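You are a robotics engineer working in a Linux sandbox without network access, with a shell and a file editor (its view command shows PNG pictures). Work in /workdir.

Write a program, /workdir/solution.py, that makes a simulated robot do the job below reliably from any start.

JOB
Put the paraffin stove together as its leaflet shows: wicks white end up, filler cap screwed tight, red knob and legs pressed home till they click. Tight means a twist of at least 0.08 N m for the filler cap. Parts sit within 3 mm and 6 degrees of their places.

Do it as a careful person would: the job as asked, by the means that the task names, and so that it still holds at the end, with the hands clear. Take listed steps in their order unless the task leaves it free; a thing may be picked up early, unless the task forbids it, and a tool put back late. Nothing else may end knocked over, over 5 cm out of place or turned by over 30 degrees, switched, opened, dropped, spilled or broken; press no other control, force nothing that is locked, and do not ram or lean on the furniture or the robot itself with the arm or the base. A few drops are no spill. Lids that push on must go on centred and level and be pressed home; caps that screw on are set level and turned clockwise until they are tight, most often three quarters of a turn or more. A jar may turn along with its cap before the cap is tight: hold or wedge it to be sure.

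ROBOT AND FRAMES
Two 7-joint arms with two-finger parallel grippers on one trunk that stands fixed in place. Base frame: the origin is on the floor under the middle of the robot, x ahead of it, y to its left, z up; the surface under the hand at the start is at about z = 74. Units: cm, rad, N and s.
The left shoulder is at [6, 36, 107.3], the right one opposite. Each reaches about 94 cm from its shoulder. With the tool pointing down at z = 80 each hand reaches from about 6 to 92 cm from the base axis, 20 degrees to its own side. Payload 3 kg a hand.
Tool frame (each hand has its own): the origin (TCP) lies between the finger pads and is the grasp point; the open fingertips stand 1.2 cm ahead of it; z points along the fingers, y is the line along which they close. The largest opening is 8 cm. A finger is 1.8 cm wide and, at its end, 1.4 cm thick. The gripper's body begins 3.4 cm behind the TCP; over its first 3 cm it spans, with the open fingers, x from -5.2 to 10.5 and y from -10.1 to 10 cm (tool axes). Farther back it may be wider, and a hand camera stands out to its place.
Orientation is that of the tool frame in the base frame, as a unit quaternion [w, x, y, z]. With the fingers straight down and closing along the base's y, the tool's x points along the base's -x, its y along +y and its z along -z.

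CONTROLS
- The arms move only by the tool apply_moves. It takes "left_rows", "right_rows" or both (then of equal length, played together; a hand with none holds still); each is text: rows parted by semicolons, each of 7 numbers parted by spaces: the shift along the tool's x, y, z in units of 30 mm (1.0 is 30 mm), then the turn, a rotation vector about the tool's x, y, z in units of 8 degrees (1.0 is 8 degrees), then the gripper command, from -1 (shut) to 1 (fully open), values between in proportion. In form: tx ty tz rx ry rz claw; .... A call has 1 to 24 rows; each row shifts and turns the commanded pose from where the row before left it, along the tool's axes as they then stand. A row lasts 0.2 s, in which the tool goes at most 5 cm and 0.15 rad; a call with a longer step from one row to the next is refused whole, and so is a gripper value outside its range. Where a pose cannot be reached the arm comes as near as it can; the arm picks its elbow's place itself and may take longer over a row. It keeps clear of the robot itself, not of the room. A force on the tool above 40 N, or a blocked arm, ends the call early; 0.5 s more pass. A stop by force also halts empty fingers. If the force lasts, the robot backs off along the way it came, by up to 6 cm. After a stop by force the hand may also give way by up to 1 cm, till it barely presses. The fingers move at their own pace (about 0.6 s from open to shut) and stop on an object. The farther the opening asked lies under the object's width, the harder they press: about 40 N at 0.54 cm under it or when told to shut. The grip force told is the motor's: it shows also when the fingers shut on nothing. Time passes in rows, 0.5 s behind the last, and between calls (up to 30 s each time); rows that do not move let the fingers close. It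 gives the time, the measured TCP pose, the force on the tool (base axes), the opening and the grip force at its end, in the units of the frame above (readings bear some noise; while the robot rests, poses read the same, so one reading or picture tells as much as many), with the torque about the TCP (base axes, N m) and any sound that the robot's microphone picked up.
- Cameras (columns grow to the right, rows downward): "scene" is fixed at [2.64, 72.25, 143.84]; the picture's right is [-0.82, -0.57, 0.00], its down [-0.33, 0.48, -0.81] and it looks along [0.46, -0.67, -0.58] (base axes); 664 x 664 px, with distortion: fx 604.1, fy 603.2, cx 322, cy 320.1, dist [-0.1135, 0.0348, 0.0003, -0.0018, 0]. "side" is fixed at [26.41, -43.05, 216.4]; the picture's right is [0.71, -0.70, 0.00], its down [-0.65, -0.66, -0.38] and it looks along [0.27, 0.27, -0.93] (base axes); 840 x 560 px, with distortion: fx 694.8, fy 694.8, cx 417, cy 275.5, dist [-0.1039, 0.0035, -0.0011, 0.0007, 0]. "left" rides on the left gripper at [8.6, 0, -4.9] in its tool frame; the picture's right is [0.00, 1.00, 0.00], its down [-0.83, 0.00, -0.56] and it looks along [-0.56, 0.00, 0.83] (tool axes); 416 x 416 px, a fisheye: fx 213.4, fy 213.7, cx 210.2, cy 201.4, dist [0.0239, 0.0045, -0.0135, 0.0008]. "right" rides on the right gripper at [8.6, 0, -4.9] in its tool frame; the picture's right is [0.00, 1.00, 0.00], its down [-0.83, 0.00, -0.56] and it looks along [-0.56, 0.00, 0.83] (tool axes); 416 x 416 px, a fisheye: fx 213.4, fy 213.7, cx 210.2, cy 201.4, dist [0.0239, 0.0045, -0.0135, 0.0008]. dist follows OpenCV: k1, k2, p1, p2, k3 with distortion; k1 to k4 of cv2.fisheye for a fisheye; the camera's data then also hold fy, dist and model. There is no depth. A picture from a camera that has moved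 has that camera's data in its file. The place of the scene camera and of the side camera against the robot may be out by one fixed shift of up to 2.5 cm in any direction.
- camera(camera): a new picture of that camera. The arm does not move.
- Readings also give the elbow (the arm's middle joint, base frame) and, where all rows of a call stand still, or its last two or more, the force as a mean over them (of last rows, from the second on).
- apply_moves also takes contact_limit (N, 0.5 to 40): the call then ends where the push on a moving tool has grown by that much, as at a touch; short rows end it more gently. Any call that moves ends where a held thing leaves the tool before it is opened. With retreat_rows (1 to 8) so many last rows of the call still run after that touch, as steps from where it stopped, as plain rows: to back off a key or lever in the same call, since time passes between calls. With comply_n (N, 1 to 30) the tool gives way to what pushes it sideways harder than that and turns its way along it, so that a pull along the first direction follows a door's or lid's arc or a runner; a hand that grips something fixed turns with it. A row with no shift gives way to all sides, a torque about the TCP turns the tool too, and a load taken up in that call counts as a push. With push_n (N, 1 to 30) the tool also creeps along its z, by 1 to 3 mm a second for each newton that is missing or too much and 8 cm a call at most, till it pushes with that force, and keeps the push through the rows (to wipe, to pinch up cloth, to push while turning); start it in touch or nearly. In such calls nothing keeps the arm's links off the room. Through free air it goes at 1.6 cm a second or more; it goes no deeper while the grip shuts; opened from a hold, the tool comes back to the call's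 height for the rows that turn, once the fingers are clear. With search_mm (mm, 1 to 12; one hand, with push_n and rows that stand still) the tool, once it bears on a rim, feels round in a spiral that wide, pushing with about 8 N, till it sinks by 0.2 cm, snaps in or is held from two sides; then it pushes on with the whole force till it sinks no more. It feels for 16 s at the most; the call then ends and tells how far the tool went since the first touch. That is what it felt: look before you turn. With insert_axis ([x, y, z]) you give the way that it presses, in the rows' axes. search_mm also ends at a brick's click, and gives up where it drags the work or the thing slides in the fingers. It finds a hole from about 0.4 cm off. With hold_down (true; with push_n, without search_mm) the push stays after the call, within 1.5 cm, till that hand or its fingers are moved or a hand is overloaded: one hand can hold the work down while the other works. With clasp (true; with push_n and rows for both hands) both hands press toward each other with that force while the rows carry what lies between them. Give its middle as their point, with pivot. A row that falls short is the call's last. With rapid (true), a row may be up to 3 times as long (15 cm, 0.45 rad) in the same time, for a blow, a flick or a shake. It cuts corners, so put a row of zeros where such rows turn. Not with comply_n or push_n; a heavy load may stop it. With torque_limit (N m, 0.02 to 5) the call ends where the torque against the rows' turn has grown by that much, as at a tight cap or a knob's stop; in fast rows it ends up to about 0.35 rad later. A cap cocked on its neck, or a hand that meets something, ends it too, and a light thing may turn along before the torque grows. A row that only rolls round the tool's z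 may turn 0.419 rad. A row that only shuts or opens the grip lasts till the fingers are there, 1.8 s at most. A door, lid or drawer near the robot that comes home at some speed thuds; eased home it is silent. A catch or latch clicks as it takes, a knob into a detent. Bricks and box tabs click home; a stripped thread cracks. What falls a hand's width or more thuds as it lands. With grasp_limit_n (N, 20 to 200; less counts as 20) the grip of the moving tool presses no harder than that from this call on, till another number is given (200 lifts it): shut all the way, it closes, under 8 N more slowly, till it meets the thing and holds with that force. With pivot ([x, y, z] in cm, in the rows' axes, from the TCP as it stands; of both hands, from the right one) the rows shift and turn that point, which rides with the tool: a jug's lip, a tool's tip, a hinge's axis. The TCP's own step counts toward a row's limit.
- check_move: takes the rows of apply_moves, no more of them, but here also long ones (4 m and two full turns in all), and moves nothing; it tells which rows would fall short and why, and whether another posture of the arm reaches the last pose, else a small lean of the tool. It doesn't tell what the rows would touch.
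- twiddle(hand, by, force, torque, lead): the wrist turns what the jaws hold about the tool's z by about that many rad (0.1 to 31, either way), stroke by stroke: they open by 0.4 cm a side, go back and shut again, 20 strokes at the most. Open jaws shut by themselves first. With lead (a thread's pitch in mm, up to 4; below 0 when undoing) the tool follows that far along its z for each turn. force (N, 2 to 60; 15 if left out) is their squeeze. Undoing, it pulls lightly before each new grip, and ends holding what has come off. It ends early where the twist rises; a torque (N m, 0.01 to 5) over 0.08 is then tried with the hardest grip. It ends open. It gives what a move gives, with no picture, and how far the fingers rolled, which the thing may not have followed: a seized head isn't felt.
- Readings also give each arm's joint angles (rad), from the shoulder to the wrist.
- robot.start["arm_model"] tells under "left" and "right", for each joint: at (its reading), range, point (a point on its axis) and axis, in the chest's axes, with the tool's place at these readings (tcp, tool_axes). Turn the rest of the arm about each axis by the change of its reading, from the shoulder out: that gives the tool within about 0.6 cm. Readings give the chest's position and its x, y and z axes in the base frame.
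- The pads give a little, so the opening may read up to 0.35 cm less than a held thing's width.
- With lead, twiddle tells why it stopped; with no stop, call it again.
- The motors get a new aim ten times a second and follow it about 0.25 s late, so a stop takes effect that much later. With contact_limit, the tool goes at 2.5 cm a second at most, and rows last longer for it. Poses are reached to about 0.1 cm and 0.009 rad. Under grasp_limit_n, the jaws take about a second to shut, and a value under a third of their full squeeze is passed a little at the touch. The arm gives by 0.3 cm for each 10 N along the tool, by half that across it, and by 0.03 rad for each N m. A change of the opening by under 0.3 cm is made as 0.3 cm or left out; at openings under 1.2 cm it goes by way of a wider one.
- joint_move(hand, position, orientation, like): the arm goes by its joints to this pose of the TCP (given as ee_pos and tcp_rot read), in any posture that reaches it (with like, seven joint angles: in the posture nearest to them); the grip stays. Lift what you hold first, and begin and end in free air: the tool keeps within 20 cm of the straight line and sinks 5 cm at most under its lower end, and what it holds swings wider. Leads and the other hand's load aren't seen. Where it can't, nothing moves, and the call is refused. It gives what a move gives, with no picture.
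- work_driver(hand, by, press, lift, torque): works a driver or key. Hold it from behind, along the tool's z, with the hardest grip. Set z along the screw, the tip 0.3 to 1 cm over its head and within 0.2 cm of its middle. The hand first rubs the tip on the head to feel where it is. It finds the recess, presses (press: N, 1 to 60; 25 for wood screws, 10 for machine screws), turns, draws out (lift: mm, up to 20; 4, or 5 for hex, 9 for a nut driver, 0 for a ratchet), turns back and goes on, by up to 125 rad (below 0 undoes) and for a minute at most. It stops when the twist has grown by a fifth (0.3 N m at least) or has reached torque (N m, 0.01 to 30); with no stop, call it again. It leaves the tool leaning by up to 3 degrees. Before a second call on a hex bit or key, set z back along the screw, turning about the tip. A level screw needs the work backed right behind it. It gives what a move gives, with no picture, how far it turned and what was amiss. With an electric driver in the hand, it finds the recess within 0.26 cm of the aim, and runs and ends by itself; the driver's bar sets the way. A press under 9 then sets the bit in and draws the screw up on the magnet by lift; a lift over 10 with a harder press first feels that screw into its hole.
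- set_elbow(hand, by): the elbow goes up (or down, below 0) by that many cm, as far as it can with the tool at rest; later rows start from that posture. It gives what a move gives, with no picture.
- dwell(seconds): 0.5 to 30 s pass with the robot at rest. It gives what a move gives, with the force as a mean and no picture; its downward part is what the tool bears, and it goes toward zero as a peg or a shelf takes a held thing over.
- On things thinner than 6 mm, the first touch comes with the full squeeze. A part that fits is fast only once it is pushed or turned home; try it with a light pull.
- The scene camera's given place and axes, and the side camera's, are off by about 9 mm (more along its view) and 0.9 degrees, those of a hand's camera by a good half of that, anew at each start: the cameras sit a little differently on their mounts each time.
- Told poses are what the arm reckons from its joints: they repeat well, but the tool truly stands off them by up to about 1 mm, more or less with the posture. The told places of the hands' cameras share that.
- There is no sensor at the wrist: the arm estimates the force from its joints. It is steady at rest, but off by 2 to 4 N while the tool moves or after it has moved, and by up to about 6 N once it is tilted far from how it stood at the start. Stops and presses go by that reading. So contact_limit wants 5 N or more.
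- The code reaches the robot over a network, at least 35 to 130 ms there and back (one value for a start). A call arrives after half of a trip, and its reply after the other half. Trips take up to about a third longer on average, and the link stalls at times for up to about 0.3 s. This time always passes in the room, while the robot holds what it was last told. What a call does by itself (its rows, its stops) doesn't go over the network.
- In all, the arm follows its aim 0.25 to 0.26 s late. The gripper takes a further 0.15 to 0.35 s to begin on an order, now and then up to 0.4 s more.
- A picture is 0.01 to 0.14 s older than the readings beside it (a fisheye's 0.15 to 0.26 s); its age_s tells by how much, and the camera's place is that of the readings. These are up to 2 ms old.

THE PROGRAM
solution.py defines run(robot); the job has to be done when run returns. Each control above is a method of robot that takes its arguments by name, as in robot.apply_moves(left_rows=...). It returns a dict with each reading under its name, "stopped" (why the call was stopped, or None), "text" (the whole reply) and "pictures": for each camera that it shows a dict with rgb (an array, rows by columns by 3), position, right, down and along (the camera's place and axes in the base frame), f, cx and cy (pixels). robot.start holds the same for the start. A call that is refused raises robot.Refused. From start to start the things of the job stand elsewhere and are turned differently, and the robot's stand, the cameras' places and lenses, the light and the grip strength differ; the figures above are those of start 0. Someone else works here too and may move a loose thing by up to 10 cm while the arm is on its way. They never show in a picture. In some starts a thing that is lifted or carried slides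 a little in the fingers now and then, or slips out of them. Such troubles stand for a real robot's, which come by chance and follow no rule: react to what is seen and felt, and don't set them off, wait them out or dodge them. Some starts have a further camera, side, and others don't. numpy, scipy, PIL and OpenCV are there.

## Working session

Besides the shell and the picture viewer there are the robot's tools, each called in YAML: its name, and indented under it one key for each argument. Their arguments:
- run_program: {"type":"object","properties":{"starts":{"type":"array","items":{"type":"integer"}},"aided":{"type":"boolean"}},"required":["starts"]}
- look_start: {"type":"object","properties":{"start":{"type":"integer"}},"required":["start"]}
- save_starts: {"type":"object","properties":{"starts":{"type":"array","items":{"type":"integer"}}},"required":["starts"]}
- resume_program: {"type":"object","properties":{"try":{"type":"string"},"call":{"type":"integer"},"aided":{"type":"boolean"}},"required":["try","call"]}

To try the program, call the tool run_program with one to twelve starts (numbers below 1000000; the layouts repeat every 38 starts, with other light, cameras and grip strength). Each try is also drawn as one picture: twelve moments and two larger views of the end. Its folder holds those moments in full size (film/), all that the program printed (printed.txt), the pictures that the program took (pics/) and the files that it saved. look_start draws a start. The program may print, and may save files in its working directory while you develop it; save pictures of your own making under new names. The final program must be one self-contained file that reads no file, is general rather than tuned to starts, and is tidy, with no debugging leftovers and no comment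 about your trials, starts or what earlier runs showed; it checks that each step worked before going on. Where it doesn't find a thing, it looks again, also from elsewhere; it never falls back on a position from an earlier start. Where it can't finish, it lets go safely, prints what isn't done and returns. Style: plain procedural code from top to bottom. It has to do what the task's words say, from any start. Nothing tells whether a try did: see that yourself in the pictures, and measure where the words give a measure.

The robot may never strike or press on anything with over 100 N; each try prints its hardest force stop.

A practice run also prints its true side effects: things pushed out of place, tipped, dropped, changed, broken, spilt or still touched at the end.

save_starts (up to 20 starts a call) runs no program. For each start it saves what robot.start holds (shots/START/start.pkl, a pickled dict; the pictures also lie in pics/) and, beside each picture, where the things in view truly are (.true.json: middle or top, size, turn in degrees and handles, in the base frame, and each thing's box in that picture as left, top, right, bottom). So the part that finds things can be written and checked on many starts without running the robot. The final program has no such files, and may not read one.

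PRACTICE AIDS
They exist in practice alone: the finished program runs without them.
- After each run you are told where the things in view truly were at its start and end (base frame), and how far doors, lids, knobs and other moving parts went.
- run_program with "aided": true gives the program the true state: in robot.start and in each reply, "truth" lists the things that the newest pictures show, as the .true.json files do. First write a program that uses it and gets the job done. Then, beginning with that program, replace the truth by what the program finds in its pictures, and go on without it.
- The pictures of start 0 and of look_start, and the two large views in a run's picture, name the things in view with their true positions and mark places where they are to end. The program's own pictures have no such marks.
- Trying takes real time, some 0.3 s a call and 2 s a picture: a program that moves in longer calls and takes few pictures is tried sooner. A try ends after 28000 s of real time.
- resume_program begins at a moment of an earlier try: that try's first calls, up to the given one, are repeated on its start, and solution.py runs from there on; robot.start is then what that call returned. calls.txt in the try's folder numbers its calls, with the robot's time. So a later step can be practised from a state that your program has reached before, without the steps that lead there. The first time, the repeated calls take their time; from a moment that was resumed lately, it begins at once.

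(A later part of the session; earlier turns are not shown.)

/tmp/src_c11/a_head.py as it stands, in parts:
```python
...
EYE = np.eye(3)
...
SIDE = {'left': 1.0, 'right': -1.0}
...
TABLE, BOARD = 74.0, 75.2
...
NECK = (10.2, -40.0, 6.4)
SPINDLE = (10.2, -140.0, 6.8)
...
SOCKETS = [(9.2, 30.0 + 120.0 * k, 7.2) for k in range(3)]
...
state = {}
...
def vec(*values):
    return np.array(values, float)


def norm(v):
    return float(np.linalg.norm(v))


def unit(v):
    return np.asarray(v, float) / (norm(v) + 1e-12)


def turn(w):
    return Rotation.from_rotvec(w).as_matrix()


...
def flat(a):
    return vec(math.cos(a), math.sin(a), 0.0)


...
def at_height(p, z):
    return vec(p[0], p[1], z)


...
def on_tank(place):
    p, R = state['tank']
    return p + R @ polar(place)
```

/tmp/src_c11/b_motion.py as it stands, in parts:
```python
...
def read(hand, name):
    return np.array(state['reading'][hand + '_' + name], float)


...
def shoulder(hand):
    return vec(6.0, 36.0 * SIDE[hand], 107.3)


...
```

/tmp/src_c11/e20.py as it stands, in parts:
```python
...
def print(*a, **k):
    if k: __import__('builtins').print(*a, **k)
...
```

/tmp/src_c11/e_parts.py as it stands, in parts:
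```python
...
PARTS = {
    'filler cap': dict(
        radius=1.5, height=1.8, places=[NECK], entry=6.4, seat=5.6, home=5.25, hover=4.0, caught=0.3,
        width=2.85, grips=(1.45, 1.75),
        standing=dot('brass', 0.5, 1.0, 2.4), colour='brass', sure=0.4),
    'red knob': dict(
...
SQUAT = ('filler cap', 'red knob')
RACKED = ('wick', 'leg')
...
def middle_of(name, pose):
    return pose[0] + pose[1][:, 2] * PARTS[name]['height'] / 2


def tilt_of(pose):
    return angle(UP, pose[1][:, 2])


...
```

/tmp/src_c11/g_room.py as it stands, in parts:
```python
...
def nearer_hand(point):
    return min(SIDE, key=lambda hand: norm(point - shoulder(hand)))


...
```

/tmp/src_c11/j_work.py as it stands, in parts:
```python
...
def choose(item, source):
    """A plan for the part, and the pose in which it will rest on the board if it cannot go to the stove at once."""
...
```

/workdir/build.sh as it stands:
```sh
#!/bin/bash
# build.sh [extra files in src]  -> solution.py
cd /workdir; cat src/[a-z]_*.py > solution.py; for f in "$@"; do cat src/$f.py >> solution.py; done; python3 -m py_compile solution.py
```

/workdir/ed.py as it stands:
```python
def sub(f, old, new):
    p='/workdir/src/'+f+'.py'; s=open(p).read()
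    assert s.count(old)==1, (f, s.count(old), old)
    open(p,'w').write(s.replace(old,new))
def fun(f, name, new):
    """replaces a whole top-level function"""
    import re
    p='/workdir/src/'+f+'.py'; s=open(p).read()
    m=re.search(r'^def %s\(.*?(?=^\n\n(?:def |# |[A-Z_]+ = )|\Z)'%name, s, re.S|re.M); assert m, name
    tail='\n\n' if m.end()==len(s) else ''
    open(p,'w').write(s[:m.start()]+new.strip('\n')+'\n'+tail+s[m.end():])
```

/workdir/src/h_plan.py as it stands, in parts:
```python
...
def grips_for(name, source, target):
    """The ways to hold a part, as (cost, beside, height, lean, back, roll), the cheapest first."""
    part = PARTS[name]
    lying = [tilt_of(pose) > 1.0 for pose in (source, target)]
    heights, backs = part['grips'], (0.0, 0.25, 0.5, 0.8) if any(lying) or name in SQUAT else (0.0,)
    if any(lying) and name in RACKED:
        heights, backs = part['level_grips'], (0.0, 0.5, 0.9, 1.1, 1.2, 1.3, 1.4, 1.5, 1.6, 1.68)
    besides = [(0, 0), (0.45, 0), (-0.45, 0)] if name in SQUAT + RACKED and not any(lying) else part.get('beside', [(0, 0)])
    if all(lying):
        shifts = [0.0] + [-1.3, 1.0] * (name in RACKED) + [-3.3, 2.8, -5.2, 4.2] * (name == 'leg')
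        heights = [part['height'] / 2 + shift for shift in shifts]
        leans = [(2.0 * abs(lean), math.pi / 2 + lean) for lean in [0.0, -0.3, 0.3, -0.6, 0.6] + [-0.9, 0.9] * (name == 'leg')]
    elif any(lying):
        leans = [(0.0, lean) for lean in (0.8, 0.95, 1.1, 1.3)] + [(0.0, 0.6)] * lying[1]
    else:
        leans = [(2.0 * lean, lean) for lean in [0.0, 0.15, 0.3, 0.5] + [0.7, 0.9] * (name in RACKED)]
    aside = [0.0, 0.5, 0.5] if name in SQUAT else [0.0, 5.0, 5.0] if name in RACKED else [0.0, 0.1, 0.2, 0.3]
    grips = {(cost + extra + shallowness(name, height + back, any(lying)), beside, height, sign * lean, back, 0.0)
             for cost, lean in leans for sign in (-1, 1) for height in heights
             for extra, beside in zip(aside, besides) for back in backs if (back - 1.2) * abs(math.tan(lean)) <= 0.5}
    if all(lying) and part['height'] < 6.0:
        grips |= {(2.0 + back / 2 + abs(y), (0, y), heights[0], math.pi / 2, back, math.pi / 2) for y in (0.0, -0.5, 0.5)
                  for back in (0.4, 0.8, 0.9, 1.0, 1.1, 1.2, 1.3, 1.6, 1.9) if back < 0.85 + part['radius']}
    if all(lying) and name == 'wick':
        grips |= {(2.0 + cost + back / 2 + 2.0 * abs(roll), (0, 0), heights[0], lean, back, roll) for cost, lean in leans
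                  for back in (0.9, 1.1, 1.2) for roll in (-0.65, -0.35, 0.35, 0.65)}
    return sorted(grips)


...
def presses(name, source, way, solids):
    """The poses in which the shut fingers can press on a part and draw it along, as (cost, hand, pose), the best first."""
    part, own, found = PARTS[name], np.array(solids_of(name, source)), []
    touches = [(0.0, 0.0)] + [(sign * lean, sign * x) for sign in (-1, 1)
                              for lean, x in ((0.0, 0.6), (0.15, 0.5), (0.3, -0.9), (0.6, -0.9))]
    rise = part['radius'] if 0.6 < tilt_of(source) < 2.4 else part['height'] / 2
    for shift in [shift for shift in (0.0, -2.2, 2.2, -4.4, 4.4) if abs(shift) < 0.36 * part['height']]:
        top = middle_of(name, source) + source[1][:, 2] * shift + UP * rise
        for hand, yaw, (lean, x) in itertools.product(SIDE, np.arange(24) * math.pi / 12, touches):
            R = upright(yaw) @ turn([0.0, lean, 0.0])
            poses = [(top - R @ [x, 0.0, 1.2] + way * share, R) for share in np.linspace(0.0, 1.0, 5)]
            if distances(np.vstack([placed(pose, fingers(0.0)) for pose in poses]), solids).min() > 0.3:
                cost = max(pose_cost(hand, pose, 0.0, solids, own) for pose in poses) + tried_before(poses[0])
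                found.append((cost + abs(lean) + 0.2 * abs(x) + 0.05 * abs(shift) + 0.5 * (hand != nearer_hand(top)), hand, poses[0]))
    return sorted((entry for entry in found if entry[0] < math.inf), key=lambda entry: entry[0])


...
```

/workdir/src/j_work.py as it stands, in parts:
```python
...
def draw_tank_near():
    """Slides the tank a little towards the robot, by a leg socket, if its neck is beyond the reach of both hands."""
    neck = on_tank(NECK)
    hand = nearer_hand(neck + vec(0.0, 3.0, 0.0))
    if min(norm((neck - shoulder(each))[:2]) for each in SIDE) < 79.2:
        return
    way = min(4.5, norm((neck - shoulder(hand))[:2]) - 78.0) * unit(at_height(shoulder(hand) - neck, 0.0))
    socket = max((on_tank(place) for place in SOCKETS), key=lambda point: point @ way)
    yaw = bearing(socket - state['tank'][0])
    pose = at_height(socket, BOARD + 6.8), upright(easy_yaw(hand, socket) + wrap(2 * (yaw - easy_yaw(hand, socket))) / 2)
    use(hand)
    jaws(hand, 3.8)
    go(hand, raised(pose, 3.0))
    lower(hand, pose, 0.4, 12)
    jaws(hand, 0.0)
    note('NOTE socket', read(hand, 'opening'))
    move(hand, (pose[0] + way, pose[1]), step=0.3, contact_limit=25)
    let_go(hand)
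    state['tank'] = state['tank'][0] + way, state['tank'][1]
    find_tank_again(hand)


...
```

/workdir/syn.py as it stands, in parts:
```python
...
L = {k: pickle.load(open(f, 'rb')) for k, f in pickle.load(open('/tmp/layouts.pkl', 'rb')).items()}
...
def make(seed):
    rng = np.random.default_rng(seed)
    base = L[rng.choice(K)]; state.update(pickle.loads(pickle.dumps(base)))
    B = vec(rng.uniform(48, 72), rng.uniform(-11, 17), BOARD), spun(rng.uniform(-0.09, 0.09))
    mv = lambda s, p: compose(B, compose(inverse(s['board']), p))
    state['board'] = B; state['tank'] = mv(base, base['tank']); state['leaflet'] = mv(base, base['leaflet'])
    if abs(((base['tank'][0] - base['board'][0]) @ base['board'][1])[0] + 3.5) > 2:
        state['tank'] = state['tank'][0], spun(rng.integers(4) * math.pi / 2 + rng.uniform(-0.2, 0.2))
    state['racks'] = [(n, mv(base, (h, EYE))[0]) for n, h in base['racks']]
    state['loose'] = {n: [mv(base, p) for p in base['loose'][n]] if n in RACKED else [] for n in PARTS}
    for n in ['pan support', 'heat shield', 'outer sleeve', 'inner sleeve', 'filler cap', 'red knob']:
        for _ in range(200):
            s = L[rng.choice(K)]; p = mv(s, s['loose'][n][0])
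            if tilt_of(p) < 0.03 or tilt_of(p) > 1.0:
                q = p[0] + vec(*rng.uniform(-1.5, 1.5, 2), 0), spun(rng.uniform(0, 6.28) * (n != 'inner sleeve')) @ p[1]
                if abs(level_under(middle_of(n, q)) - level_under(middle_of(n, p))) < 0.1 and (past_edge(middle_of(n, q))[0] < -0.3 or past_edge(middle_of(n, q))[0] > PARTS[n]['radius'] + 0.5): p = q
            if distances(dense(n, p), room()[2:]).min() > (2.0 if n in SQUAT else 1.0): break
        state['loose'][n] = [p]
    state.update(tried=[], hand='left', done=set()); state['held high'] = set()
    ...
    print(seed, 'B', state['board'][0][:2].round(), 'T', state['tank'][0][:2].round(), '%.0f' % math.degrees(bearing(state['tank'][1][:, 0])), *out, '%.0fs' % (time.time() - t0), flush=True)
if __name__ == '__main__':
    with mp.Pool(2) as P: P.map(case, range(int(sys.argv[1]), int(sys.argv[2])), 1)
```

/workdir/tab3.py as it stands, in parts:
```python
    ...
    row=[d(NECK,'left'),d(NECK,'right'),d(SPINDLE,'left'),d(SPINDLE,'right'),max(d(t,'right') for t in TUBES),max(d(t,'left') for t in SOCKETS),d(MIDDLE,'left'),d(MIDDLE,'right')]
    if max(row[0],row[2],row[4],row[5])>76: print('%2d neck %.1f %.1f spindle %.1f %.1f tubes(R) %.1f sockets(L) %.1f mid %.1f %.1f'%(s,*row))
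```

```bash
cd /workdir; cat > /tmp/a.py <<'E'
import sys; sys.argv=['x']
exec(open('/workdir/syn.py').read().split("if __name__")[0])
for k in K:
    s=L[k]; state.update(s)
    d=lambda q:min(norm((q-shoulder(e))[:2]) for e in SIDE)
    print(k,*['%s %.0f'%(n[:2],max(d(middle_of(n,p)) for p in s['loose'][n])) for n in PARTS],'neck %.1f'%d(on_tank(NECK)),'knob %.1f'%d(on_tank(SPINDLE)), 'sock %.0f'%max(d(on_tank(p)) for p in SOCKETS)) if max(d(middle_of(n,s['loose'][n][0])) for n in PARTS)>76 or d(on_tank(NECK))>76 else 0
make(47)
for n in ('outer sleeve','heat shield','pan support','inner sleeve'):
  for tilt in (0,0.2):
    out=[]
    for dist in range(78,96,2):
        make(47); state['leaflet']=(vec(150,0,74),EYE)
        hand='left' if n=='pan support' else 'right'
        for o in list(PARTS)[:list(PARTS).index(n)]: state['loose'][o]=[]; state['done']|={(o,k) for k in range(len(PARTS[o]['places']))}
        for o in ('outer sleeve','heat shield'):
            if o!=n: state['loose'][o]=[]
        p=(at_height(shoulder(hand)+dist*flat(-0.1*SIDE[hand]),BOARD+0.1+PARTS[n]['radius']*tilt),turn([0,tilt,0])); state['loose'][n]=[p]
        pl,r=choose((n,0),p); out.append('%d:%s'%(dist,'%.1f%s'%(pl[0],'r'*bool(r)) if pl else '-'))
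    print(n,tilt,*out)
E
python3 /tmp/a.py
```

```text
0 fi 37 re 39 wi 50 in 73 ou 65 he 55 le 44 pa 64 neck 78.9 knob 65.0 sock 75
1 fi 46 re 66 wi 52 in 52 ou 84 he 70 le 47 pa 63 neck 53.9 knob 56.9 sock 66
2 fi 49 re 40 wi 56 in 48 ou 81 he 70 le 47 pa 61 neck 59.0 knob 52.6 sock 68
8 fi 43 re 37 wi 47 in 36 ou 77 he 57 le 42 pa 58 neck 49.5 knob 51.8 sock 61
9 fi 53 re 61 wi 65 in 58 ou 80 he 78 le 57 pa 80 neck 63.0 knob 57.4 sock 73
15 fi 46 re 59 wi 64 in 54 ou 80 he 79 le 53 pa 74 neck 65.4 knob 59.3 sock 75
17 fi 56 re 50 wi 58 in 64 ou 79 he 74 le 54 pa 72 neck 77.7 knob 77.4 sock 81
21 fi 45 re 59 wi 53 in 45 ou 78 he 71 le 45 pa 61 neck 55.3 knob 54.3 sock 65
27 fi 49 re 67 wi 58 in 55 ou 68 he 77 le 54 pa 75 neck 59.8 knob 61.0 sock 71
30 fi 36 re 37 wi 52 in 47 ou 76 he 63 le 42 pa 62 neck 54.8 knob 47.9 sock 64
31 fi 39 re 53 wi 46 in 37 ou 79 he 59 le 44 pa 56 neck 48.2 knob 54.3 sock 64
34 fi 58 re 44 wi 63 in 51 ou 83 he 70 le 52 pa 76 neck 64.9 knob 58.0 sock 75
37 fi 49 re 50 wi 51 in 47 ou 84 he 72 le 49 pa 73 neck 51.0 knob 58.4 sock 68
outer sleeve 0 78:0.8 80:0.8 82:1.2 84:1.7 86:2.8 88:4.3 90:- 92:- 94:-
outer sleeve 0.2 78:1.6 80:2.5 82:3.8 84:4.3 86:- 88:- 90:- 92:- 94:-
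heat shield 0 78:0.8 80:0.8 82:0.8 84:1.1 86:1.9 88:2.5 90:3.0 92:- 94:-
heat shield 0.2 78:1.1 80:1.7 82:2.2 84:2.6 86:3.2r 88:- 90:- 92:- 94:-
pan support 0 78:1.0 80:1.1 82:1.4 84:1.7 86:2.1 88:2.6 90:3.1 92:3.9 94:-
pan support 0.2 78:1.4 80:1.6 82:2.0 84:2.3 86:2.8 88:3.4 90:3.9 92:- 94:-
inner sleeve 0 78:1.2 80:1.7 82:2.0 84:2.5 86:3.3 88:3.8 90:- 92:- 94:-
inner sleeve 0.2 78:2.1 80:2.6 82:3.2 84:3.7 86:- 88:- 90:- 92:- 94:-
```

```bash
cd /workdir; cat > /tmp/e.py <<'E'
exec(open('/workdir/ed.py').read())
sub('h_plan', """        leans = [(2.0 * lean, lean) for lean in [0.0, 0.15, 0.3, 0.5] + [0.7, 0.9] * (name in RACKED)]
""", """        leans = [(2.0 * lean, lean) for lean in (0.0, 0.15, 0.3, 0.5)]
        leans += [(2.0 * lean + 3.0 * (name not in RACKED), lean) for lean in (0.7, 0.9) if name not in SQUAT]
""")
sub('h_plan', """    touches = [(0.0, 0.0)] + [(sign * lean, sign * x) for sign in (-1, 1)
                              for lean, x in ((0.0, 0.6), (0.15, 0.5), (0.3, -0.9), (0.6, -0.9))]
""", """    touches = [(0.0, 0.6), (0.15, 0.5), (0.3, -0.9), (0.6, -0.9)]
    touches += [(-lean, -x) for lean, x in touches] + [(0.0, 0.0)]
""")
sub('h_plan', """                found.append((cost + abs(lean) + 0.2 * abs(x) + 0.05 * abs(shift) + 0.5 * (hand != nearer_hand(top)), hand, poses[0]))
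""", """                cost += abs(lean) + 0.2 * abs(x) + 0.05 * abs(shift) + 0.5 * (hand != nearer_hand(top))
                found.append((cost, hand, poses[0]))
""")
sub('j_work', """    way = min(4.5, norm((neck - shoulder(hand))[:2]) - 78.0) * unit(at_height(shoulder(hand) - neck, 0.0))
""", """    inward = at_height(shoulder(hand) - neck, 0.0)
    way = np.clip(4.5, norm(inward) - 79.0, norm(inward) - 78.0) * unit(inward)
""")
E
python3 /tmp/e.py; python3 /tmp/a.py | tail -8
```

```text
outer sleeve 0 78:0.8 80:0.8 82:1.2 84:1.7 86:2.8 88:4.3 90:9.1 92:- 94:-
outer sleeve 0.2 78:1.6 80:2.5 82:3.8 84:4.3 86:8.8 88:9.4 90:- 92:- 94:-
heat shield 0 78:0.8 80:0.8 82:0.8 84:1.1 86:1.9 88:2.5 90:3.0 92:8.2 94:-
heat shield 0.2 78:1.1 80:1.7 82:2.2 84:2.6 86:3.2r 88:8.1 90:- 92:- 94:-
pan support 0 78:1.0 80:1.1 82:1.4 84:1.7 86:2.1 88:2.6 90:3.1 92:3.9 94:8.5
pan support 0.2 78:1.4 80:1.6 82:2.0 84:2.3 86:2.8 88:3.4 90:3.9 92:7.9 94:-
inner sleeve 0 78:1.2 80:1.7 82:2.0 84:2.5 86:3.3 88:3.8 90:9.1 92:- 94:-
inner sleeve 0.2 78:2.1 80:2.6 82:3.2 84:3.7 86:7.2 88:8.7 90:- 92:- 94:-
```

```bash
cd /workdir; cat > src/e21.py <<'E'

_grips_for = grips_for
def grips_for(name, source, target):
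    grips = _grips_for(name, source, target)
    if name in SQUAT + RACKED or tilt_of(source) > 1.0 or (name, 0) in STEEP:
        return grips
    return [g if abs(g[3]) > 0.6 else (g[0] + 30, *g[1:]) for g in sorted(grips, key=lambda g: abs(g[3]) < 0.6)]
STEEP = set()
_put_down = put_down
def put_down(hand, pose, resting):
    STEEP.add((state['held'][0], 0)); _put_down(hand, pose, resting)
E
./build.sh dbg e21; ls resume.txt
```

```text
ls: cannot access 'resume.txt': No such file or directory
```

run_program:
  starts: [1,37,34]
  aided: true

```text
start 1: the program ran to its end; ended at 1189 s after 606 calls; force stops 0; side effects: none; picture: runs/057_start1/film.png
truly, at the start (base frame, cm): stove tank middle [60.2, -2.7, 79.1], turned -91.0 degrees; wick middle [51.0, -20.1, 77.5], turned -91.0 degrees; wick middle [50.9, -24.1, 77.5], turned -91.0 degrees; wick middle [50.9, -28.1, 77.5], turned -91.0 degrees; wick middle [50.9, -32.1, 77.5], turned -91.0 degrees; wick middle [56.0, -20.2, 77.5], turned -91.0 degrees; wick middle [55.9, -24.2, 77.5], turned -91.0 degrees; wick middle [55.9, -28.2, 77.5], turned -91.0 degrees; heat shield middle [75.8, -41.7, 79.8], turned 112.0 degrees; wick middle [55.9, -32.2, 77.5], turned -91.0 degrees; inner flame sleeve middle [57.8, -39.2, 79.5], turned -105.0 degrees; outer flame sleeve middle [82.3, -0.9, 79.0], turned 158.0 degrees; pan support middle [68.5, 26.2, 76.6], turned -91.0 degrees; stove leg middle [52.0, 30.9, 81.5], turned -91.0 degrees; stove leg middle [52.0, 25.4, 81.5], turned -91.0 degrees; filler cap middle [49.0, 20.1, 76.1], turned -180.0 degrees
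truly, at the end (base frame, cm): stove tank middle [60.2, -2.7, 79.1], turned -91.0 degrees; wick middle [58.8, 0.9, 83.9], turned -113.0 degrees; wick middle [56.7, -1.2, 83.9], turned -69.0 degrees; wick middle [56.6, -4.2, 83.9], turned -80.0 degrees; wick middle [58.7, -6.3, 83.9], turned 68.0 degrees; wick middle [61.8, 0.8, 83.9], turned -73.0 degrees; wick middle [63.9, -1.3, 83.9], turned -66.0 degrees; wick middle [63.8, -4.3, 83.9], turned -70.0 degrees; heat shield middle [60.2, -2.8, 86.3], turned 158.0 degrees; wick middle [61.7, -6.4, 83.9], turned -123.0 degrees; inner flame sleeve middle [60.3, -2.7, 85.9], turned -118.0 degrees; outer flame sleeve middle [60.3, -2.8, 85.7], turned -170.0 degrees; pan support middle [60.2, -2.7, 92.9], turned -91.0 degrees; stove leg middle [51.0, -2.7, 86.7], turned -47.0 degrees; stove leg middle [64.9, 5.2, 86.7], turned -141.0 degrees; filler cap middle [53.6, -10.5, 81.3], turned 148.0 degrees
The stove is put together.

start 37: the program ran to its end; ended at 1519 s after 736 calls; force stops 0; side effects: none; picture: runs/057_start37/film.png
truly, at the start (base frame, cm): stove tank middle [60.4, -10.4, 79.1], turned -90.0 degrees; wick middle [51.3, -27.9, 77.5], turned -90.0 degrees; wick middle [51.3, -31.9, 77.5], turned -90.0 degrees; wick middle [51.3, -35.9, 77.5], turned -90.0 degrees; wick middle [51.3, -39.9, 77.5], turned -90.0 degrees; wick middle [56.3, -27.9, 77.5], turned -90.0 degrees; wick middle [56.3, -31.9, 77.5], turned -90.0 degrees; wick middle [56.3, -35.9, 77.5], turned -90.0 degrees; heat shield middle [76.2, -50.1, 79.7], turned 70.0 degrees; wick middle [56.3, -39.9, 77.5], turned -90.0 degrees; inner flame sleeve middle [50.5, -51.2, 79.5], turned -92.0 degrees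; outer flame sleeve middle [82.6, -1.8, 79.0], turned -77.0 degrees; pan support middle [76.8, 20.2, 76.6], turned -176.0 degrees; stove leg middle [51.9, 23.1, 81.5], turned -90.0 degrees; stove leg middle [51.9, 17.6, 81.5], turned -90.0 degrees; filler cap middle [46.3, 8.7, 75.5], turned 20.0 degrees
truly, at the end (base frame, cm): stove tank middle [60.4, -10.4, 79.1], turned -90.0 degrees; wick middle [58.9, -6.8, 83.9], turned -100.0 degrees; wick middle [56.8, -8.9, 83.9], turned -67.0 degrees; wick middle [56.8, -11.8, 83.9], turned -69.0 degrees; wick middle [58.9, -14.0, 83.9], turned -133.0 degrees; wick middle [61.9, -6.8, 83.9], turned -66.0 degrees; wick middle [64.0, -8.9, 83.9], turned -46.0 degrees; wick middle [64.0, -11.9, 83.9], turned -64.0 degrees; heat shield middle [60.4, -10.4, 86.3], turned 117.0 degrees; wick middle [61.9, -14.0, 83.9], turned -47.0 degrees; inner flame sleeve middle [60.3, -10.4, 85.9], turned -52.0 degrees; outer flame sleeve middle [60.4, -10.4, 85.7], turned -176.0 degrees; pan support middle [60.3, -10.5, 93.0], turned 150.0 degrees; stove leg middle [51.2, -10.4, 86.7], turned -176.0 degrees; stove leg middle [65.0, -2.4, 86.7], turned -136.0 degrees; filler cap middle [53.8, -18.2, 81.4], turned 59.0 degrees
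Trying again: the leg has slipped out of the fingers
Trying again: stopped in row 4 (left hand): the held thing left the tool; the commanded pose is now the measured one
The stove is put together.

start 34: the program ran to its end; ended at 1359 s after 673 calls; force stops 0; side effects: none; picture: runs/057_start34/film.png
truly, at the start (base frame, cm): stove tank middle [66.8, 7.2, 79.1], turned -88.0 degrees; wick middle [58.5, -10.6, 77.5], turned -88.0 degrees; wick middle [58.7, -14.6, 77.5], turned -88.0 degrees; wick middle [58.8, -18.6, 77.5], turned -88.0 degrees; wick middle [59.0, -22.6, 77.5], turned -88.0 degrees; wick middle [63.5, -10.4, 77.5], turned -88.0 degrees; wick middle [63.7, -14.4, 77.5], turned -88.0 degrees; wick middle [63.8, -18.4, 77.5], turned -88.0 degrees; heat shield middle [76.0, -32.1, 80.0], turned 159.0 degrees; wick middle [64.0, -22.4, 77.5], turned -88.0 degrees; inner flame sleeve middle [56.7, -31.3, 79.5], turned -111.0 degrees; outer flame sleeve middle [85.5, -11.9, 79.3], turned -86.0 degrees; pan support middle [81.5, 40.2, 76.6], turned 51.0 degrees; stove leg middle [57.0, 40.3, 81.5], turned -88.0 degrees; stove leg middle [57.2, 34.8, 81.5], turned -88.0 degrees; filler cap middle [63.6, 34.6, 76.1], turned 91.0 degrees
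truly, at the end (base frame, cm): stove tank middle [66.9, 7.2, 79.1], turned -88.0 degrees; wick middle [65.3, 10.7, 83.9], turned -120.0 degrees; wick middle [63.2, 8.5, 83.9], turned -78.0 degrees; wick middle [63.3, 5.5, 83.9], turned -53.0 degrees; wick middle [65.5, 3.5, 83.9], turned -61.0 degrees; wick middle [68.2, 10.8, 83.9], turned -117.0 degrees; wick middle [70.4, 8.8, 83.9], turned -56.0 degrees; wick middle [70.5, 5.8, 83.9], turned -90.0 degrees; heat shield middle [66.8, 7.1, 86.3], turned 179.0 degrees; wick middle [68.5, 3.6, 83.9], turned -5.0 degrees; inner flame sleeve middle [66.9, 7.2, 85.9], turned -101.0 degrees; outer flame sleeve middle [66.9, 7.2, 85.7], turned -108.0 degrees; pan support middle [66.9, 7.2, 92.9], turned 32.0 degrees; stove leg middle [57.7, 6.8, 86.7], turned -47.0 degrees; stove leg middle [71.2, 15.3, 86.7], turned -149.0 degrees; filler cap middle [60.6, -0.9, 81.3], turned 126.0 degrees
The stove is put together.
```

```bash
cd /workdir; for s in 1 37 34; do echo == $s; grep "PLAN.*\(sleeve\|shield\|pan\)\|TROUBLE\|PLAN ('rest" runs/057_start$s/log.txt | cut -c1-200; done; awk '/PLAN \(.leg/{f=1} f' runs/057_start37/log.txt | grep -v 'unwind\|spy end\| tank \|stock [fiohpr]' | cut -c1-210 | head -60
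```

```text
== 1
 791 p84 PLAN ('inner sleeve', 0) right cost 6.10 src [ 57.82 -39.27  75.2 ] tilt 0.00 grip [0.  0.  7.2] lean 0.70 yaws 1.59 1.39 stretch 44.5 65.6
 851 p92 PLAN ('outer sleeve', 0) right cost 8.50 src [81.61 -1.02 74.92] tilt 0.18 grip [0.   5.12 7.2 ] lean 0.70 yaws 1.32 1.91 stretch 67.8 48.3
 910 p100 PLAN ('heat shield', 0) right cost 7.17 src [ 75.1  -41.44  75.13] tilt 0.14 grip [0.   7.28 8.5 ] lean 0.70 yaws 1.07 1.91 stretch 53.3 46.1
1136 p123 PLAN ('pan support', 0) left cost 6.07 src [68.46 26.18 75.2 ] tilt 0.00 grip [-4.3  0.   2. ] lean 0.70 yaws -1.06 -1.06 stretch 62.3 68.3
== 37
 158 p23 PLAN ('rest', array([50.93,  7.28, 75.2 ])) right cost 2.66 src [46.74  8.74 74.76] tilt 0.56 grip [0.04 0.   1.7 ] lean 0.15 yaws 0.07 1.40 stretch 47.9 56.9
 900 p88 PLAN ('inner sleeve', 0) right cost 5.98 src [ 50.48 -51.16  75.2 ] tilt 0.00 grip [0.  0.  7.2] lean 0.70 yaws 0.55 1.22 stretch 49.1 62.7
 976 p96 PLAN ('outer sleeve', 0) left cost 8.50 src [81.86 -1.78 74.92] tilt 0.18 grip [0.   5.12 7.2 ] lean 0.70 yaws 0.02 -1.75 stretch 67.4 62.0
1047 p104 PLAN ('heat shield', 0) right cost 7.17 src [ 75.52 -49.67  75.06] tilt 0.13 grip [0.   7.28 8.5 ] lean 0.70 yaws 0.88 1.74 stretch 54.0 42.0
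1199 p117 TROUBLE (('leg', 2),) the leg has slipped out of the fingers 
1341 p133 PLAN ('pan support', 0) left cost 7.43 src [76.8  20.22 75.22] tilt 0.00 grip [-4.3  0.   2. ] lean 0.70 yaws -2.54 -3.14 stretch 61.0 57.1
1367 p134 TROUBLE (('pan support', 0),) stopped in row 4 (left hand): the held thing left the tool; the commanded pose is now the measured one 
1459 p152 PLAN ('pan support', 0) left cost 9.16 src [77.88 21.49 75.22] tilt 0.00 grip [-5.8  0.   2. ] lean 0.70 yaws -2.51 -3.15 stretch 62.7 58.1
== 34
 373 p38 PLAN ('rest', array([57.69, -4.24, 75.2 ])) left cost 8.51 src [50.39 42.71 75.33] tilt 1.57 grip [0.77 0.   1.66] lean 1.30 yaws -0.03 -2.09 stretch 32.3 61.1
 952 p93 PLAN ('inner sleeve', 0) right cost 6.72 src [ 62.22 -30.28  75.2 ] tilt 0.00 grip [0.  0.  7.2] lean 0.70 yaws 2.09 2.30 stretch 44.8 65.5
1017 p101 PLAN ('outer sleeve', 0) right cost 8.43 src [ 85.52 -11.89  75.2 ] tilt 0.00 grip [0.   5.12 7.2 ] lean 0.70 yaws 2.31 1.96 stretch 65.6 65.6
1074 p109 PLAN ('heat shield', 0) right cost 7.16 src [ 76.13 -31.87  75.2 ] tilt 0.00 grip [0.   7.28 8.5 ] lean 0.70 yaws 1.47 1.78 stretch 53.8 54.7
1298 p132 PLAN ('pan support', 0) left cost 6.84 src [81.5  40.17 75.23] tilt 0.00 grip [4.3 0.  2. ] lean 0.70 yaws -1.73 -2.06 stretch 66.6 60.3
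1114 p109 PLAN ('leg', 1) left cost 1.17 src [51.9  17.61 75.2 ] tilt 0.00 grip [ 0.   0.  10.3] lean 0.00 yaws -1.11 -1.92 stretch 40.7 61.6
1122 p110 pick leg [51.88 17.65 75.2 ] shift [-0.02  0.04 -0.  ] 0.86
1130 p110 grip 1.13
1144 p112 held [ 0.01 -0.01 -0.03] [-0.  0. -0.] 0.81
1149 p112   spy over [([65.0, -2.4, 89.2], 1)] thought [65.   -2.39 89.19] [([60.4, -10.4, 79.1], -90.0)]
1153 p112 touch [0.02 0.   0.08]
1155 p112 press 16 [65.05 -2.44 90.68] ['snap']
1165 p114 home [ 0.04 -0.11  0.23] 0.004 0.78 0.0
1165 p114 checkpoint 14
1165 p114 PLAN ('leg', 2) left cost 1.31 src [51.9  23.12 75.2 ] tilt 0.00 grip [ 0.   0.  10.3] lean 0.00 yaws -1.09 -2.96 stretch 38.9 56.1
1174 p115 pick leg [51.89 23.16 75.2 ] shift [-0.01  0.04 -0.  ] 0.88
1182 p115 grip 1.13
1199 p117 TROUBLE (('leg', 2),) the leg has slipped out of the fingers 
1219 p120 home [0.01 0.02 0.1 ] 0.004 0.76 0.0
1222 p121 home [0.02 0.01 0.06] 0.003 0.67 0.0
1227 p122 home [ 0.03 -0.01  0.05] 0.004 0.71 0.0
1227 p122 NOTE stray [ 0.03 -0.04  0.05] 0.004 [0.71, 0.7, 0.53]
1227 p122 PLAN ('leg', 2) right cost 1.43 src [ 51.13 -10.36  80.47] tilt 0.00 grip [ 0.   0.  10.3] lean 0.00 yaws 0.08 0.17 stretch 43.4 43.3
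1236 p123 pick leg [ 51.58 -10.19  80.47] shift [0.45 0.17 0.  ] 0.75
1244 p123 grip 1.13
1246 p123 press 16 [ 51.2  -10.16  90.72] []
1248 p123 press 22 [ 51.22 -10.18  90.62] ['snap']
1259 p125 home [ 0.04 -0.05  0.14] 0.011 0.71 0.0
1259 p125 checkpoint 15
1269 p125 PLAN ('leg', 0) left cost 1.96 src [51.93 28.62 75.2 ] tilt 0.00 grip [ 0.   0.  10.3] lean 0.15 yaws -1.57 -0.88 stretch 37.3 68.4
1276 p126 pick leg [51.89 28.68 75.2 ] shift [-0.03  0.07 -0.  ] 0.88
1284 p126 grip 1.13
1304 p128 held [0.03 0.   0.04] [ 0.  0. -0.] 0.76
1309 p128   spy over [([65.0, -2.4, 86.7], 0)] thought [ 65.06 -18.38  89.22] [([60.4, -10.4, 79.1], -90.0)]
1312 p128 touch [0.04 0.01 0.12]
1314 p128 press 16 [ 65.07 -18.45  90.74] ['snap']
1326 p130 home [-0.1   0.02  0.  ] 0.004 0.7 0.0
1326 p130 checkpoint 16
1341 p133 PLAN ('pan support', 0) left cost 7.43 src [76.8  20.22 75.22] tilt 0.00 grip [-4.3  0.   2. ] lean 0.70 yaws -2.54 -3.14 stretch 61.0 57.1
1356 p134 pick pan support [76.82 20.24 75.22] shift [0.02 0.02 0.  ] 0.73
1363 p134 grip 0.39
1367 p134 TROUBLE (('pan support', 0),) stopped in row 4 (left hand): the held thing left the tool; the commanded pose is now the measured one 
1387 p137 home [-0.03  0.02  0.03] 0.044 0.1 0.0
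1390 p138 home [ 0.01  0.02 -0.01] 0.046 0.1 0.0
1395 p139 home [ 0.01 -0.01  0.  ] 0.039 0.09 0.0
1395 p139 NOTE stray [ 0.03 -0.06  0.01] 0.039 [0.09, 0.09, 0.07, 0.09, 0.08]
1459 p152 PLAN ('pan support', 0) left cost 9.16 src [77.88 21.49 75.22] tilt 0.00 grip [-5.8  0.   2. ] lean 0.70 yaws -2.51 -3.15 stretch 62.7 58.1
1475 p153 pick pan support [77.9  21.48 75.22] shift [ 0.02 -0.01  0.  ] 0.81
1482 p153 grip 0.39
1495 p155 held [ 0.06 -0.04 -0.02] [-0.  0. -0.] 0.76
1500 p155   spy over [([60.3, -10.5, 94.9], 0)] thought [ 60.34 -10.44  94.94] [([60.4, -10.4, 79.1], -90.0)]
1503 p155 touch [-0.03 -0.02  0.12]
1512 p157 home [-0.06 -0.04  0.09] 0.003 0.73 0.0
1512 p157 checkpoint 17
```

```bash
cd /workdir; python3 final.py; cp solution.py /tmp/final_058.py; (export OMP_NUM_THREADS=1 OPENBLAS_NUM_THREADS=1; nohup nice python3 syn.py 48 170 > /tmp/syn1.txt 2>&1 &)
```

```text
unused top ['run'] twice set()
unused local get_to_know {'attempt'}
unused local prepare {'attempt'}
2222 lines; long: []
```

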